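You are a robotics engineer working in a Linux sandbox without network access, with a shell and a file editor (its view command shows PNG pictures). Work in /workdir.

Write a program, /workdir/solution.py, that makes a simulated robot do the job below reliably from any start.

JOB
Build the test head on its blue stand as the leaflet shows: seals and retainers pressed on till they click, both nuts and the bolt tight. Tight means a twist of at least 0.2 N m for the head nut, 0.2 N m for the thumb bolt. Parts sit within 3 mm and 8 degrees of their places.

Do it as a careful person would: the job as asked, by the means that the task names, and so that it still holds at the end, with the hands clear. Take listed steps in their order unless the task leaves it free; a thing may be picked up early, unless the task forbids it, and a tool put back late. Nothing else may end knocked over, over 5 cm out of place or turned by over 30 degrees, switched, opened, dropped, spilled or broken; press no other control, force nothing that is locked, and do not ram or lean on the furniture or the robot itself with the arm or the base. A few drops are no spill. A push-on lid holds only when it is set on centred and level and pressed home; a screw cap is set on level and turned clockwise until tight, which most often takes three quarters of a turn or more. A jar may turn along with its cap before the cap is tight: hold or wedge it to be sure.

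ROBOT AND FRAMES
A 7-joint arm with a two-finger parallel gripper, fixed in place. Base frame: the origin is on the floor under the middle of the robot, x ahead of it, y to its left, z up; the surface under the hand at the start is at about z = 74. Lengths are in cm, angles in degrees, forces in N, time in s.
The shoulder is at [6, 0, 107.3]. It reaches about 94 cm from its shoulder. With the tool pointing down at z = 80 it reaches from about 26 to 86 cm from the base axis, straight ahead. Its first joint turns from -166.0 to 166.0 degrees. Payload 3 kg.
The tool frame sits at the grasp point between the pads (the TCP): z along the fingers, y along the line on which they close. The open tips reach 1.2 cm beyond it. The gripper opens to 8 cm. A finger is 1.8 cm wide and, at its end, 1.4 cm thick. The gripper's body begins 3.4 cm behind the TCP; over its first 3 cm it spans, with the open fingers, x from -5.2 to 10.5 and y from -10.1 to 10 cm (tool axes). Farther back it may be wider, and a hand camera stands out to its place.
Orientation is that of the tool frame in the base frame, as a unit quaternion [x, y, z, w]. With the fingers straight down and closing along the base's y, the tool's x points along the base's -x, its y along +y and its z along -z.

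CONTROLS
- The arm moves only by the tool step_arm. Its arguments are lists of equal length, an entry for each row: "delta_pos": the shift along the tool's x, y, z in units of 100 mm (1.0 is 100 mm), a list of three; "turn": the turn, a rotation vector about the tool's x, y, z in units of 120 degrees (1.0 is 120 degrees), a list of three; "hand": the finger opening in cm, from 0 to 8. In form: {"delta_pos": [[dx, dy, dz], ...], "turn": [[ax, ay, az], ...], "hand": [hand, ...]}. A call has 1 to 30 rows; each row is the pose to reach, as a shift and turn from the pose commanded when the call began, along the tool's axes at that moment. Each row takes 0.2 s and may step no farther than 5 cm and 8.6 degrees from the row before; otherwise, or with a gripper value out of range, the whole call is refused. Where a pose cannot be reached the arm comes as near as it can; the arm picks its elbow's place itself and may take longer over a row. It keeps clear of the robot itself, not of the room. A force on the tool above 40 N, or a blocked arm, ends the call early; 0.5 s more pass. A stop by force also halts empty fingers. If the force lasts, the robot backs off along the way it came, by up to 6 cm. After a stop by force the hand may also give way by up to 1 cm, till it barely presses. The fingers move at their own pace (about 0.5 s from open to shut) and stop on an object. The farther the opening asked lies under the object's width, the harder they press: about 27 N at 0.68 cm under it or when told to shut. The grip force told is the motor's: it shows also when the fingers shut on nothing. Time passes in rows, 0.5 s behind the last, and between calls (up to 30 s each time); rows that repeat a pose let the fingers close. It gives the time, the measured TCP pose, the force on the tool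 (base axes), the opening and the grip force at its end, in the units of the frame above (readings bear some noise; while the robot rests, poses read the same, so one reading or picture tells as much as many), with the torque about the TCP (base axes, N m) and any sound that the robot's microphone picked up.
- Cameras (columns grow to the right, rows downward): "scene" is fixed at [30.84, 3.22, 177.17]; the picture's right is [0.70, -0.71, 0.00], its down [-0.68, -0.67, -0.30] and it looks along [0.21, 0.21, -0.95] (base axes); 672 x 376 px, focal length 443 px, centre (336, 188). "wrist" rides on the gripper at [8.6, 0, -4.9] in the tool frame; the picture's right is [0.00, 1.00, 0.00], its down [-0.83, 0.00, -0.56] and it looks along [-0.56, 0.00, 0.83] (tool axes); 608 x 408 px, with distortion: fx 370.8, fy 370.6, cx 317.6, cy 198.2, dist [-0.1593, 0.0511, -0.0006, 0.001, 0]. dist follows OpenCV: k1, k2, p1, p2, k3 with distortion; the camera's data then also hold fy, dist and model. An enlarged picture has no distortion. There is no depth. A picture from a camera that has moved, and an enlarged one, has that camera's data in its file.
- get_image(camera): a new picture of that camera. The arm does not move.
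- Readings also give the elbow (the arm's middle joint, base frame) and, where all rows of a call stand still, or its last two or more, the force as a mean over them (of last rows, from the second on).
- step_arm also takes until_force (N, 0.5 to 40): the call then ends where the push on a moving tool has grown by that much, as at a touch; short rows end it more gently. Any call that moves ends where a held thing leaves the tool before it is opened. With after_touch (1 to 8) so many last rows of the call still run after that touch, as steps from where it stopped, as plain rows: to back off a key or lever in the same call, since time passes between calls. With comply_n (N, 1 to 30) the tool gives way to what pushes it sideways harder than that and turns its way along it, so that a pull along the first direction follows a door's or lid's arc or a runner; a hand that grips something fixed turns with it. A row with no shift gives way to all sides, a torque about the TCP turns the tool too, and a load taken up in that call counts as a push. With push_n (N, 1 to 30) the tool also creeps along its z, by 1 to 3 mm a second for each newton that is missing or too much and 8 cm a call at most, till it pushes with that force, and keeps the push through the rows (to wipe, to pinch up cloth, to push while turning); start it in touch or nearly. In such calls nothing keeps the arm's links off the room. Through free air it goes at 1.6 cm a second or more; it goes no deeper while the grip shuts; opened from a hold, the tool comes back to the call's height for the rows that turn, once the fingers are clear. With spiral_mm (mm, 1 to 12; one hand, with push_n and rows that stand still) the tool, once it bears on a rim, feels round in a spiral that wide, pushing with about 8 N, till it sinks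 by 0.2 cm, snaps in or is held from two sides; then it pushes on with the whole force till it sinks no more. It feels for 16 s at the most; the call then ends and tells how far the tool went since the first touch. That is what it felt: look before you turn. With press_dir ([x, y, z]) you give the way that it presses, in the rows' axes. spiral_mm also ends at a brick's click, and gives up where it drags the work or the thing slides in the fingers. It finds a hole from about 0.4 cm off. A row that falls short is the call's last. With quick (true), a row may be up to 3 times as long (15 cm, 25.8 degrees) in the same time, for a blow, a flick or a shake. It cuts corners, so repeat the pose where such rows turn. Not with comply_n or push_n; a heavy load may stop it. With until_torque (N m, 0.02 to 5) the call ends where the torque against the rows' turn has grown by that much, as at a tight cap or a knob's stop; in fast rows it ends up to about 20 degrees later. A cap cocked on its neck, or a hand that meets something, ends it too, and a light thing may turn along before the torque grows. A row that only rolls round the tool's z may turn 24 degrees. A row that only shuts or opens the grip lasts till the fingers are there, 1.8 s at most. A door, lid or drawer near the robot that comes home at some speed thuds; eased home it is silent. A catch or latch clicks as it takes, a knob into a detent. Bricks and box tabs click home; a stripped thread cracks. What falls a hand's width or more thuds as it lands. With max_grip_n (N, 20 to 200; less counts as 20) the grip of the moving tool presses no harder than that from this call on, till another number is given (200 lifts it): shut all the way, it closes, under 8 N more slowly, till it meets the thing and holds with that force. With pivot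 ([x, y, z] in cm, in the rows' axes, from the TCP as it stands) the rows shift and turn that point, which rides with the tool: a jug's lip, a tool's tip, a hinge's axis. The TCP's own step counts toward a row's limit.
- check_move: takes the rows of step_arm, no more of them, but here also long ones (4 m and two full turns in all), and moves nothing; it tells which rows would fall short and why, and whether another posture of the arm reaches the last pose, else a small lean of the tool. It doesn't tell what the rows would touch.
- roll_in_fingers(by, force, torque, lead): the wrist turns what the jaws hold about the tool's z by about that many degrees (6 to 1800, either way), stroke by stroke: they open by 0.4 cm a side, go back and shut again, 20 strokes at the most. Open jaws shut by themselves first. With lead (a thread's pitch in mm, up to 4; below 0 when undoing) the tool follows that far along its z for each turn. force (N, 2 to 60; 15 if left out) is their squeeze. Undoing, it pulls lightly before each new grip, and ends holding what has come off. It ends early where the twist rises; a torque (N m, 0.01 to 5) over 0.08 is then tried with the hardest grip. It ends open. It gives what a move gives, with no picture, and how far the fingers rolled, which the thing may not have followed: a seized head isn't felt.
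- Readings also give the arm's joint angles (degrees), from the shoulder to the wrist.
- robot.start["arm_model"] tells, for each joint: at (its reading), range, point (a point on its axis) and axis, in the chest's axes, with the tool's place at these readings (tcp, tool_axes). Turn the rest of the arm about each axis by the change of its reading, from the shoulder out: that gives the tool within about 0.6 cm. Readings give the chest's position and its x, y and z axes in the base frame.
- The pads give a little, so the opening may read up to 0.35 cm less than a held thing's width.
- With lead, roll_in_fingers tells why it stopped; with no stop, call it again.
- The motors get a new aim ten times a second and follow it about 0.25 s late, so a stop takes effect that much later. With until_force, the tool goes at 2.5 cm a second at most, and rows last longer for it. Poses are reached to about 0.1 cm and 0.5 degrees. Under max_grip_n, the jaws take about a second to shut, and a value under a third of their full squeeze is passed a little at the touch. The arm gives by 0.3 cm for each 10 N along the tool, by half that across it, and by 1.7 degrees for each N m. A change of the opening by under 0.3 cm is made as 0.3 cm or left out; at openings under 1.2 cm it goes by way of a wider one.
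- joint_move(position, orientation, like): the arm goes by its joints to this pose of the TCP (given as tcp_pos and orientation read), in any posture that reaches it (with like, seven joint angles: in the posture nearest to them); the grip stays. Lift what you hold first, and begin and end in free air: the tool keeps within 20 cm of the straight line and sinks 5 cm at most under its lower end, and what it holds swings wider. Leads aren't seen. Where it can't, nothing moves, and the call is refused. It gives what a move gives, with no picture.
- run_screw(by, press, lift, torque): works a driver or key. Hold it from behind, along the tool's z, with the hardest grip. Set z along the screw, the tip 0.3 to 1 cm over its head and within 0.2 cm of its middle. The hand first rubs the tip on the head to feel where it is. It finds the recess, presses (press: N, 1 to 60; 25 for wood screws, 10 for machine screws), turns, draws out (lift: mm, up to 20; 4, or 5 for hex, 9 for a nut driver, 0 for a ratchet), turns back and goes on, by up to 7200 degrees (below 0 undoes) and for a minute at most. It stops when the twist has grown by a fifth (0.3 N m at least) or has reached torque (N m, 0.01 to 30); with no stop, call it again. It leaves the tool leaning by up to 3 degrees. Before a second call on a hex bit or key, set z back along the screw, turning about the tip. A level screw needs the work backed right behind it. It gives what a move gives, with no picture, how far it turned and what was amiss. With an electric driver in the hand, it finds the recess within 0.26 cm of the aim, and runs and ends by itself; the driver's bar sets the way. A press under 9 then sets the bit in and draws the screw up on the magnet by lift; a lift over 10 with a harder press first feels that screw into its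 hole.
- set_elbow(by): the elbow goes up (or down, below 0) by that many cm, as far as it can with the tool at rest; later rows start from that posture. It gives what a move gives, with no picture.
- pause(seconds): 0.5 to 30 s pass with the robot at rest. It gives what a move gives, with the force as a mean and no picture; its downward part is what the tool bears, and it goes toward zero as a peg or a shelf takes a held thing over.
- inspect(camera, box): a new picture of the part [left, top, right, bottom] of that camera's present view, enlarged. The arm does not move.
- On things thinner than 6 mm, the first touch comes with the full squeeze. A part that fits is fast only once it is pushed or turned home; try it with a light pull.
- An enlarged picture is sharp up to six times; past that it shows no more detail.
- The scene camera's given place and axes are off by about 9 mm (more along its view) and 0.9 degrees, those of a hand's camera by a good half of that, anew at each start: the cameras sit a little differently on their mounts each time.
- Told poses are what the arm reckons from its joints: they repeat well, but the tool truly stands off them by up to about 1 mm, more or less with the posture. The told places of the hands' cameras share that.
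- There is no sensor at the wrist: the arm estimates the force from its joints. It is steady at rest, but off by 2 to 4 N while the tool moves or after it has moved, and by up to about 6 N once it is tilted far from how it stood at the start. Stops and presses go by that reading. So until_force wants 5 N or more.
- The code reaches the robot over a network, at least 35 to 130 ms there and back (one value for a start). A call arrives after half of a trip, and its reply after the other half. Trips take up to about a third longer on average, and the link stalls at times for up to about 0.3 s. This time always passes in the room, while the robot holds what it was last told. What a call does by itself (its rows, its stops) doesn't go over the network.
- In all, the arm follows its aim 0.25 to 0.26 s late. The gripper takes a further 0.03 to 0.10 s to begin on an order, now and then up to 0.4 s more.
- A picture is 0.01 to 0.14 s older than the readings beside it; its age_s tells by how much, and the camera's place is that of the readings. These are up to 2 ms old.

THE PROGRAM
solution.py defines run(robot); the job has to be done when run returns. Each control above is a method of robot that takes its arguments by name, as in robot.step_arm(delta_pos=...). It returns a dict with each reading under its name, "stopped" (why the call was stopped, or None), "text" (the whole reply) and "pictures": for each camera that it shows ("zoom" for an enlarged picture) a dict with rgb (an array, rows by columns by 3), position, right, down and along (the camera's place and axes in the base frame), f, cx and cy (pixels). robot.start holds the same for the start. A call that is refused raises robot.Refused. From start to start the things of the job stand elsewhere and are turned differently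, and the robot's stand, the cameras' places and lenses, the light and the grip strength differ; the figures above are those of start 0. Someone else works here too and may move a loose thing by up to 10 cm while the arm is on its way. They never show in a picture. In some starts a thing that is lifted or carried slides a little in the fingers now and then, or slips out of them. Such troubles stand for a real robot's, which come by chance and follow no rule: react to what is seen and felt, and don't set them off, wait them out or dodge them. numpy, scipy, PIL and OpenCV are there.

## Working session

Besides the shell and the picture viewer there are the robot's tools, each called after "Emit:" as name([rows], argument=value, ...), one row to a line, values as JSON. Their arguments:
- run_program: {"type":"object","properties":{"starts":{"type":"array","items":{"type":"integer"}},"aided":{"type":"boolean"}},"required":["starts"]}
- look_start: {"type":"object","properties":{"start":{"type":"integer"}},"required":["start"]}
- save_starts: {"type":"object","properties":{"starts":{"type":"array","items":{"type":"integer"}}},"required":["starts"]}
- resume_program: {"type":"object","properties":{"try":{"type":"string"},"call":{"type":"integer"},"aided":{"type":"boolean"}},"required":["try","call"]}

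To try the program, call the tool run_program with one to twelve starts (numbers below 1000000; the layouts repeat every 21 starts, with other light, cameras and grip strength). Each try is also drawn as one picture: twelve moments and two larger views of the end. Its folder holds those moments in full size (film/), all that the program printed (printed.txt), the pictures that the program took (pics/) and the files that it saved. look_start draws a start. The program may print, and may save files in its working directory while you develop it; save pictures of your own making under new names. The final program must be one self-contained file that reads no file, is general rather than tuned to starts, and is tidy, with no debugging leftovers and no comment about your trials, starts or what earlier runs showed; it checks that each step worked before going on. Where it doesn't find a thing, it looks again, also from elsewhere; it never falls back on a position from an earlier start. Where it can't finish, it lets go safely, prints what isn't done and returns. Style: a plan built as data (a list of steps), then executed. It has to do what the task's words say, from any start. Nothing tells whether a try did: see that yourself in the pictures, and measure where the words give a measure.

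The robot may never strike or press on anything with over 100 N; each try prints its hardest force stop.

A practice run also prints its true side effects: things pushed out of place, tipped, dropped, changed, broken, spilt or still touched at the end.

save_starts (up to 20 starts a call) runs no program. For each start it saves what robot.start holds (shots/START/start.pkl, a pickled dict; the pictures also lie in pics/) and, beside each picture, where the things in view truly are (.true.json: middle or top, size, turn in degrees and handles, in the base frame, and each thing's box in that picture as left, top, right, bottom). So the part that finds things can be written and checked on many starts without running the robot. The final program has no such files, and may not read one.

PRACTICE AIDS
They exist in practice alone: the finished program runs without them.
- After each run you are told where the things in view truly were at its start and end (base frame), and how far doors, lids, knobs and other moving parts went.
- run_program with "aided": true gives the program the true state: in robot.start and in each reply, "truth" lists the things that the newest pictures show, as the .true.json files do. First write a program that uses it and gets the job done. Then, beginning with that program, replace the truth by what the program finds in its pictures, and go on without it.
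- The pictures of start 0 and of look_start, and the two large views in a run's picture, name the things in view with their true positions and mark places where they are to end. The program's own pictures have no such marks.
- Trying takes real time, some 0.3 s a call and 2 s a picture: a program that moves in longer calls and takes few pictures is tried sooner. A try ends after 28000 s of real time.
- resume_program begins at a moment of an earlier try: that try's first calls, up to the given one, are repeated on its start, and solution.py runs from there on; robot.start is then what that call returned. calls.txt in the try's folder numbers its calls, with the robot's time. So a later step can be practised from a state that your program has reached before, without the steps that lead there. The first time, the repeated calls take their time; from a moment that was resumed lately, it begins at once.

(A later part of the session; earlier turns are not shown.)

```bash
cd /workdir; cat src/d_view.py src/e_arm.py src/f_scene.py
```

```text
# ---------------------------------------------------------------- fitting shapes to pictures

def nudged(frame, step):
    """The pose shifted by step[:3] and turned about its own origin by step[3:] (radians)."""
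    return pose(frame[:3, 3] + step[:3], spin(np.degrees(step[3:])) @ frame[:3, :3])


def offset(frame, base):
    """The step that nudges base onto frame."""
    return np.r_[frame[:3, 3] - base[:3, 3], np.radians(rotvec(frame[:3, :3] @ base[:3, :3].T))]


def stiffness(shift, turn, axes=np.eye(3)):
    """Weight of a pose known to within shift (cm) and turn (degrees) along the given axes."""
    sigma = np.r_[np.broadcast_to(shift, 3), np.radians(np.broadcast_to(turn, 3))]
    both = np.kron(np.eye(2), axes)
    return both @ np.diag(sigma ** -2.0) @ both.T


def disc(radius):
    return cv2.getStructuringElement(cv2.MORPH_ELLIPSE, (2 * int(np.clip(round(radius), 1, 40)) + 1,) * 2)


def grown(mask, radius):
    return cv2.dilate(mask.astype(np.uint8), disc(radius)) > 0


@dataclass
class Fit:
    pose: np.ndarray
    score: float = 0.0      # how much of the shape's edges the picture shows, 0 to 1
    weight: np.ndarray = field(default_factory=lambda: np.zeros((6, 6)))


@dataclass(eq=False)
class View:
    """A picture without distortion, and the pose of the camera that took it."""
    rgb: np.ndarray
    f: float
    centre: np.ndarray
    frame: np.ndarray
    tool: np.ndarray = None
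    hand: Shape = field(default_factory=Shape)
    screen: Shape = field(default_factory=Shape)    # what may stand between the camera and the thing looked for

    def __post_init__(self):
        self.size, self.maps = np.array(self.rgb.shape[1::-1]), {}

    @property
    def eye(self):
        return self.frame[:3, 3]

    @cached_property
    def tone(self):
        return cv2.GaussianBlur(np.log(self.rgb.astype(np.float32) + 20), (0, 0), 0.9)

    def hues(self, blur):
        """Two numbers for the colour of each pixel, whatever its brightness."""
        return -np.diff(np.log(cv2.GaussianBlur(self.rgb.astype(np.float32), (0, 0), max(1.0, blur)) + 4), axis=2)

    def coarse(self, point, size=0.019):
        """The picture shrunk, if need be, so that a pixel spans this size (cm) at the point."""
        share = self.pixel_size(point) / size
        if share > 0.9:
            return self
        rgb = cv2.resize(self.rgb, None, fx=share, fy=share, interpolation=cv2.INTER_AREA)
        return replace(self, rgb=rgb, f=self.f * share, centre=(self.centre + 0.5) * share - 0.5)

    def project(self, points):
        seen = apply(inv(self.frame), points)
        return self.centre + self.f * seen[..., :2] / np.maximum(seen[..., 2:], 0.5)

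    def holds(self, pixels, border=2):
        return ((pixels > border) & (pixels < self.size - 1 - border)).all(-1)

    def pixel_size(self, point):
        return max(1.0, (point - self.eye) @ self.frame[:3, 2]) / self.f

    def on_level(self, pixels, height):
        """Where the rays through these pixels meet a level plane."""
        flat = (np.asarray(pixels) - self.centre) / self.f
        rays = np.concatenate([flat, np.ones_like(flat[..., :1])], -1) @ self.frame[:3, :3].T
        return self.eye + rays * (height - self.eye[2]) / np.minimum(rays[..., 2:], -1e-3)

    def ground(self, height):
        """Where the ray through each pixel meets a level plane."""
        return self.on_level(np.stack(np.indices(self.size[::-1])[::-1], -1), height)

    def silhouette(self, shape):
        mask = np.zeros(self.size[::-1], np.uint8)
        for piece in shape.pieces():
            if ((piece - self.eye) @ self.frame[:3, 2]).max() > 0.5:
                corners = (self.project(piece) * 8).round().clip(-1e5, 1e5).astype(np.int32)
                cv2.fillConvexPoly(mask, cv2.convexHull(corners), 1, shift=3)
        return mask > 0

    def outline(self, shape, frame, spacing):
        """The shape's visible edge points, with their pixels and their normals in the picture."""
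        shape = shape.at(frame)
        points, tangents = shape.edges(self.eye, spacing * self.pixel_size(frame[:3, 3]))
        pixels = self.project(points)
        along = self.project(points + 0.01 * tangents) - pixels
        keep = self.holds(pixels) & (norm(along, axis=1) > 0.002 / self.pixel_size(frame[:3, 3]))
        keep[keep] = ~(shape + self.screen).hides(points[keep], self.eye)
        return points[keep], pixels[keep], unit(along[keep]) @ [[0, 1], [-1, 0]]

    def crossings(self, pixels, normals, reach):
        """The strongest edges across each point: their distances in pixels, their weights 0 to 1."""
        steps = np.arange(-reach - 2, reach + 3)
        line = pixels[:, None] + normals[:, None] * steps[:, None]
        sideways = (normals @ [[0, 1], [-1, 0]])[:, None]
        tones = sum(cv2.remap(self.tone, (line + s * sideways).astype(np.float32), None, cv2.INTER_LINEAR,
                              borderMode=cv2.BORDER_REPLICATE) for s in (-1.5, 0, 1.5)) / 3
        slope = norm(tones[:, 2:] - tones[:, :-2], axis=2) / 2
        left, middle, right = slope[:, :-2], slope[:, 1:-1], slope[:, 2:]
        strength = np.where((middle >= left) & (middle > right), middle, 0)
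        where = steps[2:-2] + 0.5 * (right - left) / np.maximum(2 * middle - left - right, 1e-6)
        best = np.argsort(-strength, axis=1)[:, :6]
        strength = np.take_along_axis(strength, best, 1)
        return np.take_along_axis(where, best, 1), strength ** 2 / (strength ** 2 + 0.025 ** 2)

    def slopes(self, points, pixels, normals, origin):
        """How far each edge point moves along its normal, for each way of nudging the pose."""
        depth = (points - self.eye) @ self.frame[:3, 2]
        across = np.c_[normals * self.f, -((pixels - self.centre) * normals).sum(1)] / depth[:, None]
        across = across @ self.frame[:3, :3].T
        return np.c_[across, np.cross(points - origin, across)]

    def edge_maps(self, cell):
        """For eight directions, how clearly an edge runs through each cell of so many pixels."""
        if cell not in self.maps:
            gx, gy = (cv2.Sobel(self.tone, -1, dx, 1 - dx, scale=1 / 8) for dx in (1, 0))
            xx, xy, yy = (cv2.blur((a * b).sum(2), (3, 3)) for a, b in ((gx, gx), (gx, gy), (gy, gy)))
            maps = []
            for turn in np.arange(8) * np.pi / 8:
                cos, sin = float(np.cos(turn)), float(np.sin(turn))
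                share = ((cos * cos * xx + 2 * cos * sin * xy + sin * sin * yy) / (xx + yy + 0.013 ** 2)) ** 2
                pooled = cv2.dilate(share, np.ones((cell | 1, cell | 1)))[::cell, ::cell]
                maps.append(cv2.GaussianBlur(pooled, (0, 0), 0.6))
            self.maps[cell] = np.array(maps)
        return self.maps[cell]

    def seek(self, shape, guesses, radius, grain, level=False):
        """Slides each guess over the picture, by up to radius (cm), to where its edges match best."""
        size = self.pixel_size(guesses[0][:3, 3])
        cell = max(1, round(grain / size))
        span = int(radius / size / cell) + 1
        maps = np.pad(self.edge_maps(cell), ((0, 0), (span, span + 1), (span, span + 1)))
        windows = np.lib.stride_tricks.sliding_window_view(maps, (2 * span + 1,) * 2, (1, 2))
        found = []
        for guess in guesses:
            points, pixels, normals = self.outline(shape, guess, max(4, 2 * cell))
            if len(points) < 8:
                continue
            column, row = np.round(pixels / cell).astype(int).T
            way = np.round(np.arctan2(normals[:, 1], normals[:, 0]) * 8 / np.pi).astype(int) % 8
            scores = windows[way, row, column].mean(0)
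            slide = (np.array(np.unravel_index(scores.argmax(), scores.shape))[::-1] - span) * cell
            middle = points.mean(0)
            if level:
                move = self.on_level(self.project(middle) + slide, middle[2]) - middle
            else:
                move = self.frame[:3, :2] @ slide * self.pixel_size(middle)
            found.append(Fit(shifted(guess, move), float(scores.max())))
        return sorted(found, key=lambda fit: -fit.score)

    def fit(self, shape, start, hold, prior=None, reach=0.15):
        """Draws the shape onto the picture's edges from up to reach (cm) away; hold ties it to prior."""
        prior = start if prior is None else prior
        result = Fit(start)
        first = np.clip(reach / self.pixel_size(start[:3, 3]), 3, 40)
        for span in (first, max(3, first / 2.5), 3):
            points, pixels, normals = self.outline(shape, result.pose, 4)
            if len(points) < 12:
                return Fit(result.pose)
            where, weights = self.crossings(pixels, normals, int(span) + 1)
            slopes = self.slopes(points, pixels, normals, result.pose[:3, 3])
            away, step = offset(result.pose, prior), np.zeros(6)
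            trust = min(1.0, 60 / len(points))
            for blur in np.geomspace(span / 2, max(0.9, span / 6), 8):
                shares = weights * np.exp(-0.5 * ((where - (slopes @ step)[:, None]) / blur) ** 2)
                support = shares.max(1)
                shares /= shares.sum(1, keepdims=True) + 0.15
                weight = (slopes.T * shares.sum(1)) @ slopes * trust
                step = np.linalg.solve(weight + hold, slopes.T @ (shares * where).sum(1) * trust - hold @ away)
            result = Fit(nudged(result.pose, step), support.mean(), weight)
        return result

    def explained(self, shape, frame, inside):
        """The share of the picture's edges within a mask that are edges of the shape."""
        if 'ridges' not in self.maps:
            gx, gy = (cv2.Sobel(self.tone, -1, dx, 1 - dx, scale=1 / 8) for dx in (1, 0))
            thin = cv2.Canny((gx * 2000).astype(np.int16), (gy * 2000).astype(np.int16), 20, 30, L2gradient=True)
            square = (gx ** 2 + gy ** 2).sum(2)
            self.maps['ridges'] = (thin > 0) * square / (square + 0.04 ** 2)
        drawn = np.zeros_like(inside)
        column, row = self.outline(shape, frame, 2)[1].round().astype(int).T
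        drawn[row, column] = True
        ridges = self.maps['ridges'] * inside
        return ridges[grown(drawn, 2)].sum() / (ridges.sum() + 1)


# ---------------------------------------------------------------- the arm

DOWN = np.diag([-1.0, 1.0, -1.0])   # fingers down, the camera on the side of -x
OPEN = 8.0


def upright(yaw, tilt=0.0):
    """Tool axes that close level; a tilt above 0 raises the camera."""
    return spin(Z * yaw) @ spin(Y * tilt) @ DOWN


class Chain:
    """The arm's joints: where they put the tool, and which angles reach a pose."""

    def __init__(self, start):
        model, chest = start['arm_model'], np.array(start['chest position'])
        self.zero, self.axes = np.array(model['at']), unit(np.array(model['axis']))
        self.points = np.array(model['point']) + chest
        self.tool = pose(np.array(model['tcp']) + chest, true_axes(np.array(model['tool_axes']).T))
        self.low, self.high = np.array(model['range']).T + np.array([[4], [-4]])

    def forward(self, joints):
        """For each row of angles: the tool's pose, and a point and the direction of each axis."""
        frames = np.tile(np.eye(4), (len(joints), 1, 1))
        points, axes = [], []
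        for point, axis, turn in zip(self.points, self.axes, (joints - self.zero).T):
            points.append(frames[:, :3, :3] @ point + frames[:, :3, 3])
            axes.append(frames[:, :3, :3] @ axis)
            link = np.tile(np.eye(4), (len(joints), 1, 1))
            link[:, :3, :3] = Rotation.from_rotvec(np.outer(turn, axis), degrees=True).as_matrix()
            link[:, :3, 3] = point - link[:, :3, :3] @ point
            frames = frames @ link
        return frames @ self.tool, np.stack(points, 1), np.stack(axes, 1)

    def solve(self, tools):
        """Angles that reach these poses with the elbow up, and how far each posture is from a limit."""
        tools = np.asarray(tools)
        wrists = tools[:, :3, 3] - 20 * tools[:, :3, 2]
        joints = np.tile([0.0, 20, 0, 110, 0, 50, 0], (len(tools), 1))
        joints[:, 0] = np.degrees(np.arctan2(wrists[:, 1], wrists[:, 0]))
        yaws = np.degrees(np.arctan2(tools[:, 1, 1], tools[:, 0, 1])) - 90
        joints[:, 6] = wrap(joints[:, 0] - yaws + 45) - 45
        for count in range(24):
            reached, points, axes = self.forward(joints)
            turn = Rotation.from_matrix(tools[:, :3, :3] @ reached[:, :3, :3].transpose(0, 2, 1))
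            error = np.c_[(tools - reached)[:, :3, 3] / 30, turn.as_rotvec()]
            if abs(error).max() < 1e-4:
                break
            slope = np.concatenate([np.cross(axes, reached[:, None, :3, 3] - points) / 30, axes], 2)
            slope[:, 2] = 0
            step = np.linalg.solve(slope @ slope.transpose(0, 2, 1) + 1e-3 * np.eye(7), slope @ error[..., None])
            step = np.degrees(step[..., 0])
            joints += step * np.minimum(1, 25 / (abs(step).max(1, keepdims=True) + 1e-9))
            joints[:, 6] = wrap(joints[:, 6] + 45) - 45
            joints[:, :6] = np.clip(joints[:, :6], self.low[:6] - 1, self.high[:6] + 1)
        room = np.minimum(joints - self.low, self.high - joints)
        room[:, 3] = np.minimum(room[:, 3], joints[:, 3] - 33)      # the arm is stretched out at 27
        room[:, 4] = np.maximum(joints[:, 5] - 12, 6 - abs(joints[:, 4]))   # a straight wrist can't lean sideways
        return joints, np.where(abs(error).max(1) < 1e-3, room.min(1), -1)


class Arm:
    """Moves the tool along rows of poses and keeps the latest readings."""

    def __init__(self, robot):
        self.robot, self.chain = robot, Chain(robot.start)
        self.opening = OPEN
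        self.holding = None     # the gap at which the fingers took what they carry
        self.snaps = 0          # how often something was heard to click home
        self.note(robot.start)

    def note(self, reply):
        self.tool = pose(reply['tcp_pos'], Rotation.from_quat(reply['orientation']).as_matrix())
        self.joints, self.gap = np.array(reply['joint angles']), reply['finger_gap']
        self.force, self.moment = np.array(reply['wrist_force']), np.array(reply['moment'])
        self.snaps += any(word in str(reply.get('heard')) for word in ('snap', 'click'))
        if self.holding and self.gap < self.holding - min(0.6, self.holding / 2):
            self.holding = None
            raise Slip('it slipped in the fingers')
        return reply

    def rows(self, steps, openings=None, **options):
        """One call of rows, each a pose in the axes of the tool as it is aimed now."""
        openings = np.broadcast_to(self.opening if openings is None else openings, len(steps))
        self.opening = float(np.clip(openings[-1], 0, OPEN))
        return self.note(self.robot.step_arm(
            delta_pos=[(step[:3, 3] / 10).tolist() for step in steps],
            turn=[(rotvec(step[:3, :3]) / 120).tolist() for step in steps],
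            hand=np.clip(openings, 0, OPEN).tolist(), **options))

    def follow(self, waypoints, pace=4.5, **options):
        """Goes through the waypoints by at most pace (cm) a row; the reply tells of a stop."""
        track = [self.tool]
        for point in waypoints:
            last = track[-1]
            turn = norm(rotvec(point[:3, :3] @ last[:3, :3].T))
            count = int(max(norm(point[:3, 3] - last[:3, 3]) / pace, turn / 7.5)) + 1
            track += [between(last, point, (k + 1) / count) for k in range(count)]
        aim, track = track[0], track[1:]
        while track:
            count = 1
            while count < min(30, len(track)) and norm(rotvec(track[count][:3, :3] @ aim[:3, :3].T)) < 150:
                count += 1
            reply = self.rows([inv(aim) @ point for point in track[:count]], **options)
            aim, track = track[count - 1], track[count:]
            if reply['stopped'] or norm(aim[:3, 3] - self.tool[:3, 3]) > 1.5:
                break
        return reply

    def grip(self, opening, **options):
        """Sets the fingers, with the tool at rest."""
        return self.rows([np.eye(4)], opening, **options)

    def take_posture(self, tool):
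        """Brings the elbow back up over the arm, with the tool at this pose."""
        joints, room = self.chain.solve([tool])
        if room[0] >= 0:
            try:
                self.note(self.robot.joint_move(position=tool[:3, 3].tolist(), like=joints[0].tolist(),
                                                orientation=Rotation.from_matrix(tool[:3, :3]).as_quat().tolist()))
            except self.robot.Refused:
                pass


# ---------------------------------------------------------------- what stands where, and ways round it

class Scene:
    """The things on the bench, as far as they are known."""
    HALF = 120

    def __init__(self):
        self.things = []
        self.stand = self.board = self.leaflet = None
        self.hues = []          # the colours of the bench and of the board
        self.bare = np.zeros((2 * self.HALF,) * 2, bool)    # the square centimetres where bench has been seen
        self.footings = []      # points at which things have been seen to stand

    def add(self, kind, frame, loose=True):
        self.things.append(Thing(kind, frame, loose))
        return self.things[-1]

    def remove(self, thing):
        self.things = [other for other in self.things if other is not thing]

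    def loose(self, kind=None):
        return [thing for thing in self.things if thing.loose and kind in (None, thing.kind)]

    def assembly(self):
        """The stand and the parts that are built in."""
        return [thing for thing in self.things if not thing.loose and thing not in (self.board, self.leaflet)]

    def floor(self, points):
        """The height of the level surface under each point."""
        height = np.full(points.shape[:-1], BENCH)
        for thing in self.things:
            if thing.kind.decks and not thing.loose:
                x, y, _ = np.moveaxis(apply(inv(thing.pose), points), -1, 0)
                for mid_x, mid_y, half_x, half_y, top in thing.kind.decks:
                    height[(abs(x - mid_x) < half_x) & (abs(y - mid_y) < half_y)] = thing.pose[2, 3] + top
        return height

    def meeting(self, eye, point):
        """Where the line from the eye through the point comes down to just over the floor."""
        line = point + np.outer(np.arange(BENCH + 9, BENCH, -0.1) - point[2], (eye - point) / (eye - point)[2])
        return line[np.argmax(line[:, 2] < self.floor(line) + 0.55)]

    def cells(self, points):
        """Indices of the square centimetres under these points."""
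        return tuple(np.clip(points[:, :2].round() + self.HALF, 0, 2 * self.HALF - 1).astype(int).T)

    def solid(self):
        """The square centimetres that must be bench, as they lie between things that stood on it."""
        rim = cv2.convexHull(np.array(self.cells(np.array(self.footings))[::-1], np.int32).T.copy())
        return cv2.fillConvexPoly(np.zeros(self.bare.shape, np.uint8), rim, 1)

    def spots(self, near, radius):
        """Free places on the bench that the arm reaches with ease, each with a cost; the best first."""
        free = cv2.morphologyEx(self.bare.astype(np.uint8), cv2.MORPH_CLOSE, disc(1))
        for thing in self.things:
            free[self.cells(thing.skin)] = 0
        room = cv2.distanceTransform(free, cv2.DIST_L2, 5)
        points = np.argwhere((room > radius + 2) & (cv2.erode(self.solid(), disc(radius / 2)) > 0)) - self.HALF
        points = np.c_[points, np.full(len(points), BENCH)]
        costs = (norm(points - near, axis=1) / 40 + np.maximum(0, radius + 8 - room[self.cells(points)]) / 3
                 + np.maximum(0, abs(norm(points[:, :2], axis=1) - 56) - 9) / 4)
        found = []
        while len(points) and len(found) < 8:
            found.append((points[costs.argmin()], costs.min()))
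            apart = norm(points - found[-1][0], axis=1) > 5
            points, costs = points[apart], costs[apart]
        return found

    def screen(self, eye, point, radius, *skipped):
        """The things that may hide some of what lies within radius of the point."""
        way, found = unit(eye - point), Shape()
        for thing in self.things:
            if thing not in skipped:
                skin = thing.skin - point
                ahead = skin @ way
                if (norm(skin - np.outer(ahead, way), axis=1)[ahead > -radius] < radius + 0.5).any():
                    found += thing.shape
        return found


class Obstacles:
    """Tells how far the hand keeps from a set of things and from the bench."""
    FAR = 2.5

    def __init__(self, scene, *skipped, floor=True):
        self.floor = scene.floor if floor else lambda points: 0
        found = [(thing.skin, (0.1, 0.55) if thing.loose else (0.4, 0.4) if thing is scene.leaflet else (0, 0))
                 for thing in scene.things if thing not in skipped]
        if scene.board in scene.things:
            found.append((apply(scene.board.pose, BOARD_PEGS.skin()), (0.12, 0.12)))
        self.skins, self.margins = zip(*found, (-Z[None] * 100, (0, 0)))    # margins: for the fingers, for the body
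        self.lows = np.array([skin.min(0) for skin in self.skins]) - self.FAR - 1
        self.highs = np.array([skin.max(0) for skin in self.skins]) + self.FAR + 1

    def clearance(self, hand, tool):
        """The least distance of a shape of hulls, riding on the tool, from anything; FAR at most."""
        placed = hand.at(tool).solids
        corners = [apply(frame, solid.corners) for solid, frame in placed]
        every = np.concatenate(corners)
        least = min(self.FAR, (every[:, 2] - self.floor(every)).min())
        for (solid, frame), box in zip(placed, corners):
            low, high, body = box.min(0), box.max(0), int(solid.corners[:, 2].max() < -3)
            for index in np.flatnonzero(((high > self.lows) & (low < self.highs)).all(1)):
                skin, margin = self.skins[index], self.margins[index][body]
                reach = max(least, 0) + margin
                near = skin[((skin > low - reach) & (skin < high + reach)).all(1)]
                if len(near):
                    least = min(least, solid.distances(apply(inv(frame), near)).min() - margin)
        return least

    def along(self, hand, waypoints, enough=0.0):
        """The least clearance on the way through the waypoints; gives up once it is below enough."""
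        least = self.clearance(hand, waypoints[0])
        for a, b in zip(waypoints, waypoints[1:]):
            length = norm(b[:3, 3] - a[:3, 3]) + norm(rotvec(b[:3, :3] @ a[:3, :3].T)) / 5
            count = int(length / 1.2) + 1
            for k in range(count):
                if least < enough:
                    return least
                least = min(least, self.clearance(hand, between(a, b, (k + 1) / count)))
        return least


class Mover:
    """Takes the hand, and what it holds, round the things of the scene."""

    def __init__(self, arm, scene):
        self.arm, self.scene = arm, scene

    def route(self, goal, hand, obstacles):
        """Waypoints up, across and down to the goal, no higher than is needed; or None."""
        arm, start = self.arm, self.arm.tool
        needed = [min(0.6, obstacles.clearance(hand, end) - 0.12) for end in (start, goal)]
        lower, upper = sorted((start[2, 3], goal[2, 3]))
        heights = [(start[2, 3], goal[2, 3])] + [(max(start[2, 3], h), max(goal[2, 3], h)) for h in
                                                 np.r_[lower + 3:upper:4, upper + np.array([0, 2, 4, 7, 10, 14, 20, 27])]]
        for first, last in heights:
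            ends = [shifted(start, Z * (first - start[2, 3])), shifted(goal, Z * (last - goal[2, 3]))]
            joints, room = arm.chain.solve(ends)
            if room[1] < 0:
                continue
            joints[0, 6] = arm.joints[6] + wrap(joints[0, 6] - arm.joints[6])
            shares = np.linspace(0, 1, int(abs(joints[1] - joints[0]).max() / 12) + 2)
            across = arm.chain.forward(joints[0] + np.outer(shares, joints[1] - joints[0]))[0]
            errors = offset(ends[0], across[0]), offset(ends[1], across[-1])
            across = [nudged(point, (1 - share) * errors[0] + share * errors[1]) for point, share in zip(across, shares)]
            free = min(1.2, *[max(0.6, obstacles.clearance(hand, end)) - 0.12 for end in (start, goal)])
            free = free if (first, last) == heights[0] else 1.2
            if (obstacles.along(hand, across, free) >= free
                    and obstacles.along(hand, [start, ends[0]], needed[0]) >= needed[0]
                    and obstacles.along(hand, [ends[1], goal], needed[1]) >= needed[1]):
                return across
        return None

    def go(self, goal, load=None, opening=None):
        """Brings the tool to the goal; load is the thing in the fingers, with its pose in tool axes."""
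        arm = self.arm
        opening = arm.opening if opening is None else opening
        hand = BODY + fingers(arm.gap)
        if load:
            hand += Shape((load.kind.shape.wrapping(), load.pose))
        elif abs(opening - arm.gap) > 0.2:
            hand += fingers(opening)
        obstacles = Obstacles(self.scene, load)
        found = self.route(goal, hand, obstacles)
        if not found:
            raise Trouble('there is no free way for the hand')
        arm.opening = opening
        stopped = arm.follow(found + [goal])['stopped']
        if abs(arm.joints[2]) > 20 and not (stopped or load) and obstacles.clearance(hand, goal) > 2:
            arm.take_posture(goal)
        if stopped or norm(arm.tool[:3, 3] - goal[:3, 3]) > 1:
            raise Trouble(f'the hand did not get through ({stopped})')
```

```bash
cd /workdir; cat src/g_eye.py src/h_parts_finding.py src/i_grasps.py
```

```text
# ---------------------------------------------------------------- the wrist camera

class Eye:
    """Takes pictures with the wrist camera and knows how that truly sits on its mount."""

    def __init__(self, arm, scene):
        self.arm, self.scene = arm, scene
        self.lens = arm.robot.start['pictures']['wrist']
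        self.correction = np.eye(4)

    def aim(self, target, yaw, tilt, distance, share=0.0):
        """The tool pose that shows the target from that far, share of a focal length over the middle."""
        camera = pose(target, upright(yaw, tilt) @ MOUNT[:3, :3]) @ pose(-unit(Z - Y * share) * distance)
        return camera @ inv(MOUNT)

    def box(self, points):
        """The part of the camera's own picture that holds these points."""
        lens, size = self.lens, np.array(self.lens['rgb'].shape[1::-1])
        if points is None:
            return [0, 0, *size.tolist()]
        seen = apply(inv(self.arm.tool @ MOUNT @ self.correction), points)
        flat = np.clip(seen[:, :2] / np.maximum(seen[:, 2:], 1), -1.2, 1.2)
        square = (flat ** 2).sum(1, keepdims=True)
        flat *= 1 + lens['dist'][0] * square + lens['dist'][1] * square ** 2
        pixels = np.clip(flat * lens['f'] + (lens['cx'], lens['cy']), 0, size)
        low, high = pixels.min(0), pixels.max(0)
        half = size / 2 * np.clip(((high - low + 6) / size).max(), 1 / 6, 1)
        middle = np.clip((low + high) / 2, half, size - half)
        return np.r_[middle - half, middle + half].round().astype(int).tolist()

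    def view(self, points=None):
        """A new picture, enlarged as far as these points allow."""
        picture = self.arm.robot.inspect(camera='wrist', box=self.box(points))['pictures']['zoom']
        told = pose(picture['position'], true_axes(np.c_[picture['right'], picture['down'], picture['along']]))
        tool = told @ inv(MOUNT)
        hand = fingers(self.arm.gap).at(tool)
        centre = np.array([picture['cx'], picture['cy']]) - 0.5
        return View(picture['rgb'], picture['f'], centre, told @ self.correction, tool, hand, hand)

    def place(self, view):
        """Gives an earlier picture the camera's pose as it is known now."""
        view.frame = view.tool @ MOUNT @ self.correction
        return view

    def calibrate(self, views, stand):
        """Finds the camera's pose on its mount, and the stand's, from pictures of the stand."""
        for reach in (0.5, 0.15, 0.08):
            sightings = []
            for view in map(self.place, views):
                start = view.seek(STAND, [stand.pose], 4 * reach, reach / 4)[0].pose
                fit = view.fit(STAND, start, stiffness(1, 2), reach=reach)
                if fit.score > 0.35:
                    spread_ = inv(fit.weight + stiffness(5, 10)) + inv(stiffness(0.04, 0.06))
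                    sightings.append((view.tool @ MOUNT, inv(view.frame) @ fit.pose, np.linalg.cholesky(inv(spread_)).T))
            if len(sightings) < 3:
                raise Trouble('the stand is not seen clearly enough')
            level = pose((*stand.pose[:2, 3], BENCH), spin(Z * heading(stand.pose[:3, 0])))

            def residuals(steps):
                camera, where = nudged(np.eye(4), steps[:6]), nudged(level, steps[6:])
                errors = [root @ offset(told @ camera @ seen, where) for told, seen, root in sightings]
                return np.r_[np.concatenate(errors), steps / (0.5, 0.5, 0.8, 0.01, 0.01, 0.01, 9, 9, 0.02, 5e-4, 5e-4, 1)]

            result = least_squares(residuals, np.zeros(12), loss='soft_l1', f_scale=2)
            self.correction, stand.pose = nudged(np.eye(4), result.x[:6]), nudged(level, result.x[6:])
        return result


# ---------------------------------------------------------------- telling parts in pictures

GREY = np.array([-0.06, -0.18])     # the hue of grey things, from that of the bench
SHADE = np.array([0.04, 0.04])      # how much warmer a surface may look in the shade
TINTS = {'red': (-15, 25), 'orange': (25, 60), 'brass': (60, 108), 'green': (115, 175)}
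SEARCHES = (('orange', 2, [CARRIERS]), ('grey', 25, [HEADS]), ('red', 1.2, [SPRINGS]), ('green', 0.4, [SEALS]),
            ('brass', 0.9, [SEATS, NUTS]), ('grey', 0.35, [RETAINERS, CAPS, EXHAUST, INTAKE, BOLTS, SEATS]))


def around(points, margin):
    return (np.reshape(points, (-1, 1, 3)) + margin * np.r_[np.eye(3), -np.eye(3)]).reshape(-1, 3)


def outlines(mask, gap):
    """The outlines of a mask's patches, with gaps of so many pixels closed."""
    closed = cv2.morphologyEx(mask.astype(np.uint8), cv2.MORPH_CLOSE, disc(gap / 2))
    return cv2.findContours(closed, cv2.RETR_EXTERNAL, cv2.CHAIN_APPROX_NONE)[0]


def layers(scene, view, near):
    """What each pixel shows: a mask for each colour, for bench and for parts, and how light it is."""
    if 'layers' not in view.maps:
        size = view.pixel_size(near)
        hue, light = view.hues(0.04 / size), view.tone[..., 1]
        bench, board = (np.minimum(norm(hue - own, axis=2), norm(hue - own - SHADE, axis=2)) < 0.07 for own in scene.hues)
        plain, width = (bench | board).astype(np.float32), (int(5 / size) | 1,) * 2
        usual = (cv2.blur(light * plain, width) + 1e-3 * np.median(light)) / (cv2.blur(plain, width) + 1e-3)
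        odd = (plain == 0) | (light > usual + 0.3) | (light < usual - 0.75)
        odd = cv2.morphologyEx(odd.astype(np.uint8), cv2.MORPH_OPEN, disc(0.1 / size))
        tint = hue - scene.hues[0] - GREY
        way, strong = np.degrees(np.arctan2(tint[..., 1], tint[..., 0])), norm(tint, axis=2) > 0.42
        found = {name: strong & (way > low) & (way <= high) for name, (low, high) in TINTS.items()}
        found['coloured'] = np.any(list(found.values()), axis=0)
        found['grey'] = (odd > 0) & ~grown(found['coloured'], 0.05 / size)
        gaps = 1 - cv2.morphologyEx(odd, cv2.MORPH_CLOSE, disc(0.12 / size))
        _, labels, facts, _ = cv2.connectedComponentsWithStats(gaps, connectivity=4)
        found['part'] = (gaps == 0) | (facts[:, cv2.CC_STAT_AREA] * size ** 2 < 4)[labels]
        view.maps['layers'] = dict(found, bench=bench & (odd == 0), board=board & (odd == 0), light=light - usual)
    return view.maps['layers']


def looks(scene, view, kind, near):
    """The picture and the shape to fit; a spring's coils are painted over, which leaves a plain outline."""
    if kind is not SPRINGS:
        return view, kind.shape
    if 'painted' not in view.maps:
        springs = outlines(layers(scene, view, near)['red'], 1.1 / view.pixel_size(near))
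        view.maps['painted'] = replace(view, rgb=cv2.drawContours(view.rgb.copy(), springs, -1, (200, 0, 0), -1))
    view.maps['painted'].screen = view.screen
    return view.maps['painted'], SPRING_OUTLINE


def patches(view, mask, area):
    """The thickest point, over the bench, of each patch of at least this area (cm2); the thickest first."""
    found = []
    for outline in outlines(cv2.morphologyEx(mask.astype(np.uint8), cv2.MORPH_OPEN, np.ones((2, 2))), 3):
        if cv2.contourArea(outline) < 12:
            continue
        depth = cv2.distanceTransform(cv2.drawContours(np.zeros(mask.shape, np.uint8), [outline], -1, 1, -1),
                                      cv2.DIST_L2, 3)
        pixel = np.argwhere(depth > 0.85 * depth.max())[:, ::-1]
        pixel = pixel[norm(pixel - pixel.mean(0), axis=1).argmin()]
        point = view.on_level(pixel, BENCH + 1)
        size = view.pixel_size(point)
        if (depth > 0).sum() * size ** 2 > area and depth.max() * size > 0.27 and view.holds(pixel, 2 * depth.max()):
            found.append((depth.max(), point))
    return [point for _, point in sorted(found, key=lambda patch: -patch[0])]


def rests(kind, lean):
    """The turns in which a part of this kind may lie at this lean."""
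    count = 1 if kind.round and lean % 180 == 0 else int(np.clip(kind.size * 6, 12, 60))
    sides = (0,) if kind.round or not lean else (0, 180, 90, 270) if lean < 90 else (180,)
    return [spin(Z * yaw) @ spin(X * lean) @ spin(Z * side) for yaw in np.arange(count) * 360 / count for side in sides]


def settled(scene, view, kind, frame):
    """The poses, along the line of sight from this one, in which the part rests on what is under it."""
    skin = apply(frame, kind.shape.skin())
    skin = skin[np.argsort(skin[:, 2])[(np.linspace(0, 0.99, 250) ** 2 * len(skin)).astype(int)]]
    way = unit(skin.mean(0) - view.eye)
    moves = np.outer(np.arange(-1.4, 1.4, 0.025), way / -way[2])
    points = skin + moves[:, None]
    gaps = (points[..., 2] - scene.floor(points)).min(1)
    found = [shifted(frame, move) for move in moves[:-1][(gaps[:-1] >= 0) & (gaps[1:] < 0)]]
    for height in np.unique(scene.floor(skin)):
        drop = skin[:, 2].min() - height
        if abs(drop) < 1 and all(abs(frame[2, 3] - drop - other[2, 3]) > 0.15 for other in found):
            found.append(shifted(frame, way / -way[2] * drop))
    return found or [frame]


def likeness(scene, view, kind, fit):
    """How well a picture bears out a fit, by edges, by the patch that it fills and by colour; 0 to 1."""
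    at = fit.pose[:3, 3]
    seen, size = layers(scene, view, at), view.pixel_size(at)
    if view.maps.get('screened', (None,))[0] is not view.screen:
        view.maps['screened'] = view.screen, grown(view.silhouette(view.screen), 0.15 / size)
    whole, clear = view.silhouette(kind.shape.at(fit.pose)), ~view.maps['screened'][1]
    inside = whole & clear if (whole & clear).sum() > 0.3 * whole.sum() else whole
    if inside.sum() < 50:
        return 0.0
    beside = grown(whole, 0.45 / size) & ~whole & clear
    painted, shape = looks(scene, view, kind, at)
    explained = painted.explained(shape, fit.pose, grown(whole, 0.1 / size) & (inside | beside))
    if kind.colour in TINTS:
        glaring = kind.colour == 'brass' and np.median(seen['light'][inside]) > 0.2
        colour = min(1, 0.45 + 2.5 * seen[kind.colour][inside].mean() + 0.4 * glaring)
    else:
        colour = min(1, 1.35 - seen['coloured'][inside].mean())
        thick = view.silhouette(Shape(slab(1.4, 1.4, -1, 1)).at(fit.pose @ pose(kind.thickest))) if kind.shank else whole
        for zone, name in ((inside & thick, kind.colour), (inside & ~thick, kind.shank)):
            if zone.sum() > 30:
                light = np.median(seen['light'][zone])
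                colour *= np.clip(0.6 - light if name == 'black' else 1.5 + light, 0.55, 1)
    alone = 1 - seen['part'][beside].sum() / (beside.sum() + 0.3 * whole.sum())
    return np.sqrt(fit.score * explained * alone) * seen['part'][inside].mean() ** 0.25 * colour


def fit_resting(scene, view, kind, guesses, radius, tries=1):
    """The best fit of a part that rests near one of these poses."""
    grain = max(0.05, radius / 14, kind.size / 40 * (len(guesses) > 1))
    painted, shape = looks(scene, view, kind, guesses[0][:3, 3])
    best, axes = Fit(guesses[0]), []
    for found in painted.seek(shape, guesses, radius, grain, level=True):
        if len(axes) == tries or any(angle(found.pose[:3, 0], axis) < min(40, 100 / kind.size) for axis in axes):
            continue
        axes.append(found.pose[:3, 0])
        level = abs(found.pose[2, 2]) > 0.9998
        hold = stiffness((1, 1, 0.03), (0.2, 0.2, 10)) if level else stiffness((1, 1, 0.05 * kind.size), 12)
        rough = painted.fit(shape, found.pose, hold, reach=max(2 * grain, 0.1 if level else 0.25))
        for start in settled(scene, view, kind, rough.pose):
            fit = painted.fit(shape, start, hold + stiffness((9, 9, 0.05), 90), reach=0.08)
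            propped = abs(fit.pose[2, 2]) > 0.1     # neither level nor on its side, which is rare
            fit.score = likeness(scene, view, kind, fit) * (1 if level or kind.size > 4 else 0.82 if propped else 0.96)
            best = fit if fit.score > best.score else best
    return best


def identify(scene, view, kind, point):
    """The best fit of a part of this kind, in any way it may lie, whose thickest place is seen at the point."""
    radius = 0.25 + 0.5 * min(kind.size, 6) if kind.core is None else 1.3
    pixel, best = view.project(point), Fit(pose(point))
    for floor in np.unique(scene.floor(around(point, 0.9))):
        for lean in kind.leans:
            guesses = []
            for turn in rests(kind, lean):
                height = -((kind.shape.skin() - kind.thickest) @ turn[2]).min()
                guesses.append(pose(view.on_level(pixel, floor + height) - turn @ kind.thickest, turn))
            fit = fit_resting(scene, view, kind, guesses, radius, 4 if lean == 90 and kind.size < 3 else 2)
            best = fit if fit.score > best.score else best
    return best


# ---------------------------------------------------------------- choosing grasps

TILTS = np.arange(-60, 61, 6)
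HOVER = pose(-Z * 5)        # where the hand waits before a grasp, in the axes of the grasp


@dataclass(eq=False)
class Grasp:
    tool: np.ndarray
    grip: Grip
    opening: float
    tilt: float = None      # the tilt with which the part is set down again; None if it is to be built in


def corners(shape):
    points = np.concatenate(shape.pieces())
    return points[ConvexHull(points).vertices]


def lowest_points(gap):
    """The corners of the hand that may come near the floor, and how far each should keep from it."""
    body = corners(BODY)
    tips = np.concatenate(fingers(gap).pieces())
    tips, body = tips[tips[:, 2] > -1], body[body[:, 2] > -12]
    return np.r_[tips, body], np.r_[np.full(len(tips), 0.07), np.full(len(body), 0.3)]


def raised(scene, tools, gap):
    """The tool poses, lifted where the hand would touch the floor."""
    points, margins = lowest_points(gap)
    points = np.einsum('nij,kj->nki', tools[:, :3, :3], points) + tools[:, None, :3, 3]
    tools[:, 2, 3] += np.maximum(0, (scene.floor(points) + margins - points[..., 2]).max(1))
    return tools


def pinches(scene, part, grip):
    """Tool poses that take a resting part by this grip with the fingers level, and a cost for each."""
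    a, b = apply(part.pose, [grip.a, grip.b])
    if grip.across is not None:
        across = part.pose[:3, :3] @ grip.across
        yaws = heading(across) + np.array([90, 270]) if abs(across[2]) < 0.2 else []
    else:
        yaws = np.arange(0, 360, 15) if abs(part.pose[2, 2]) > 0.985 else heading(part.pose[:3, 2]) + np.array([0, 180])
    line, length = spread(a, b, norm(b - a) / 14 + 1e-9), max(norm(b - a), 0.5)
    places = [(point, side, depth) for point in spread(a, b, 1.1)
              for side in (0, -0.35, 0.35, -0.7, 0.7) for depth in (0.2, 0.55, 0.9)]
    points, sides, depths = (np.array(column) for column in zip(*places))
    tools, costs = [np.zeros((0, 4, 4))], [np.zeros(0)]
    for yaw in yaws:
        for tilt in TILTS:
            rot, way = upright(yaw, tilt), spin(Z * yaw)[:, 0]
            some = np.tile(pose(rot=rot), (len(places), 1, 1))
            low = min(rot[2] @ (x, 0, TIP) for x in (-0.9, 0.9))
            some[:, :3, 3] = points + np.outer(sides - 0.7 * rot[:, 2] @ way, way) - np.outer(low + depths, Z)
            some = raised(scene, some, grip.width + 0.8)
            x, _, z = np.moveaxis((line - some[:, None, :3, 3]) @ rot, -1, 0)
            depth = np.minimum(np.minimum(0.9 - abs(x), TIP - z), z + 0.5)
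            covered = np.clip(depth / 0.2, 0, 1).mean(1) * length / min(length, 1.4)
            cost = (3 * np.maximum(0, 1 - covered) + 0.4 * abs(sides) + 0.8 * np.maximum(0, 0.6 - depth.max(1))
                    + 0.05 * norm(points - part.middle, axis=1) + (tilt / 70) ** 2)
            keep = [i for i in np.argsort(cost)[:12] if covered[i] > 0.25]
            tools.append(some[keep])
            costs.append(cost[keep])
    return np.concatenate(tools), np.concatenate(costs)


def skewed(tools, by):
    """The tool poses with the hand leant toward the robot, out of the plane of the pads."""
    pads = tools[:, :3, 3] + 0.7 * tools[:, :3, 2]
    outward = tools[:, :3, 1] * np.sign((tools[:, :2, 1] * pads[:, :2]).sum(1))[:, None]
    turns = Rotation.from_rotvec(np.cross(outward, Z) * by, degrees=True).as_matrix()
    tools = tools.copy()
    tools[:, :3, :3] = turns @ tools[:, :3, :3]
    tools[:, :3, 3] = pads - 0.7 * tools[:, :3, 2]
    return tools


def squared(held, grip):
    """A part's pose in tool axes once the pads have pressed it square and centred."""
    line = apply(held, spread(grip.a, grip.b, 0.2))
    at = line[norm(line - Z * 0.5, axis=1).argmin()]
    if grip.across is None:
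        turn = swing(held[:3, 2], held[:3, 2] * (1, 0, 1))
    else:
        across = held[:3, :3] @ grip.across
        turn = swing(across, Y * np.sign(across[1]))
    return pose(at * (1, 0, 1), turn) @ pose(-at) @ held


def releases(part, tools, gap):
    """For each grasp, the best tilt at which to set the part down again, and the cost of how it then lies."""
    kind, held = part.kind, inv(tools) @ part.pose
    rises = np.array([upright(0, tilt)[2] for tilt in TILTS])
    points, margins = lowest_points(gap)
    ups = np.einsum('tj,njk->ntk', rises, held[:, :3, :3])
    lowest = held[:, :3, 3] @ rises.T + (ups @ corners(kind.shape).T).min(-1)
    drop = np.maximum(0, lowest - (rises @ points.T - margins).min(1))
    lean = np.degrees(np.arccos(np.clip(abs(ups[..., 2]) if kind is SPRINGS else ups[..., 2], -1, 1)))
    lying = 7 + np.where(lean > 88, (lean - 88) / 7, (88 - lean) * kind.size / 60)
    costs = np.minimum(lying, 15 + (180 - lean) / 8)
    costs = np.where(lean < kind.steady, 1.5 * lean / max(kind.steady, 1), costs)
    costs += drop * (1.5 + kind.size / 3) + 20 * (drop > 1.2) + (TILTS / 80) ** 2
    return TILTS[costs.argmin(1)], costs.min(1)


class Planner:
    """Chooses among tool poses, by reach and by clearance."""

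    def __init__(self, arm, scene):
        self.arm, self.scene = arm, scene

    def strain(self, tools):
        """The cost of the arm's posture at each pose; infinite where it is out of reach."""
        joints, room = self.arm.chain.solve(tools)
        cost = abs(joints[:, 6]) / 200 + abs(joints[:, 6] - self.arm.joints[6]) / 300 + np.maximum(0, 15 - room) / 15
        return np.where(room >= 1, cost, np.inf)

    def best(self, tools, costs, hands, obstacles, way, shut=None):
        """The best tool pose with room for one of the hands on the way (tool axes) to it, and for the
        shut hand to rise from it: (cost, index of the pose, index of the hand)."""
        tools, best = np.asarray(tools), (np.inf, None, None)
        costs = np.broadcast_to(costs, len(tools))
        order = np.argsort(costs)
        for batch in np.array_split(order, len(order) // 150 + 1):
            if not len(batch) or costs[batch[0]] > best[0]:
                break
            totals = costs[batch] + self.strain(tools[batch]) + 0.2 * self.strain(tools[batch] @ way)
            for total, i in sorted(zip(totals, batch)):
                for k, hand in enumerate(hands):
                    if total + 0.5 * k < best[0]:
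                        free = obstacles.along(hand, [tools[i], tools[i] @ way], 0.05)
                        if shut and free >= 0.05:
                            free = min(free, obstacles.along(shut, [tools[i], shifted(tools[i], Z * 3)], 0.05))
                        if free >= 0.05:
                            best = min(best, (total + 0.5 * k + 4 * max(0, 0.45 - free), i, k))
        return best

    def grasp(self, grip, tools, costs, *skipped):
        openings = (grip.width + 1.0, grip.width + 0.5)
        *hands, shut = [BODY + fingers(gap) for gap in (*openings, grip.width - 0.15)]
        cost, i, k = self.best(tools, costs, hands, Obstacles(self.scene, *skipped), HOVER, shut)
        return (cost, i, None) if i is None else (cost, i, Grasp(tools[i], grip, openings[k]))

    def building_grasp(self, part, *skipped):
        """A grasp with which the part can be built in; or None."""
        kind, grip = part.kind, part.kind.grips[0]
        if part.lean < 10:
            at = apply(part.pose, Z * (kind.tips + TIP))
            yaws = np.arange(0, 360, 10) if kind.round else heading(part.pose[:3, 0]) + np.array([0, 180])
            sides = (0, -0.25, 0.25, -0.5, 0.5) if kind.round else (0,)
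            lifts = (0, 0.2) if grip.b[2] > kind.tips + 0.45 else (0,)
            moves = [(side, 0, -lift) for side in sides for lift in lifts]
            tools = np.array([pose(at, upright(yaw)) @ pose(move) for move in moves for yaw in yaws])
            tools, costs = raised(self.scene, tools, grip.width + 1), np.repeat(np.abs(moves)[:, 0] * 2.0, len(yaws))
            costs += 8 * np.maximum(0, tools[:, 2, 3] - at[2] - 0.08)
            keep = tools[:, 2, 3] < at[2] + 0.35
        elif kind.slant:
            tools, costs = pinches(self.scene, part, grip)
            slants = np.degrees(np.arccos(np.clip(-tools[:, :3, 2] @ part.pose[:3, 2], -1, 1)))
            costs, keep = costs + slants / 25, slants < kind.slant
        else:
            return None
        return self.grasp(grip, tools[keep], costs[keep], *skipped)[2]

    def moving_grasp(self, part, *skipped):
        """The grasp that best serves to stand the part up, or else to bring it to a better place; or None."""
        best = (25, None)
        for rank, grip in enumerate(part.kind.grips):
            tools, costs = pinches(self.scene, part, grip)
            if not len(tools):
                continue
            tilts, outcomes = releases(part, tools, grip.width + 1)
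            for skew in (0, 7, 14) if norm(part.middle[:2]) > 78 else (0,):
                leaning = skewed(tools, skew)
                clear = raised(self.scene, leaning.copy(), grip.width + 0.8)
                lifts = clear[:, 2, 3] - leaning[:, 2, 3]
                totals = costs + outcomes + 0.5 * rank + skew / 4 + 6 * lifts
                keep = (totals < best[0]) & (lifts < 0.45)
                cost, i, grasp = self.grasp(grip, clear[keep], totals[keep], *skipped)
                if cost < best[0]:
                    best = cost, replace(grasp, tilt=tilts[keep][i])
        return best[1]

    def blocker(self, part):
        """A loose thing that can be moved and whose going lets the hand at the part; or None."""
        near = [other for other in self.scene.loose() if other is not part and norm(other.middle - part.middle) < 19]
        near.sort(key=lambda other: norm(other.middle - part.middle) - other.kind.size / 2)
        for count in range(1, min(len(near), 5) + 1):
            if self.moving_grasp(part, *near[:count]) and self.moving_grasp(near[count - 1]):
                return near[count - 1]
        return None

    def setting_down(self, held, tilt, gap):
        """The tool pose at which the held part comes down on a free place of the bench."""
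        points, margins = lowest_points(gap)
        tools, costs = [], []
        for spot, cost in self.scene.spots(self.arm.tool[:3, 3], held.kind.size / 2):
            for yaw in heading(spot) + np.arange(0, 360, 30):
                tool = pose(rot=upright(yaw, tilt))
                frame = tool @ held.pose
                low = min(apply(frame, corners(held.kind.shape))[:, 2].min(), (points @ tool[2, :3] - margins).min())
                tools.append(shifted(tool, spot - (*apply(frame, held.kind.middle)[:2], low)))
                costs.append(cost + (frame[:2, 2] @ unit(spot[:2]) + norm(frame[:2, 2])) * (held.kind is not SPRINGS))
        hand = Shape(*BODY.solids, *fingers(gap).solids)
        i = self.best(tools, costs, [hand], Obstacles(self.scene, floor=False), HOVER)[1] if tools else None
        if i is None:
            raise Trouble(f'there is no free place for the {held.kind.name}')
        return tools[i]
```

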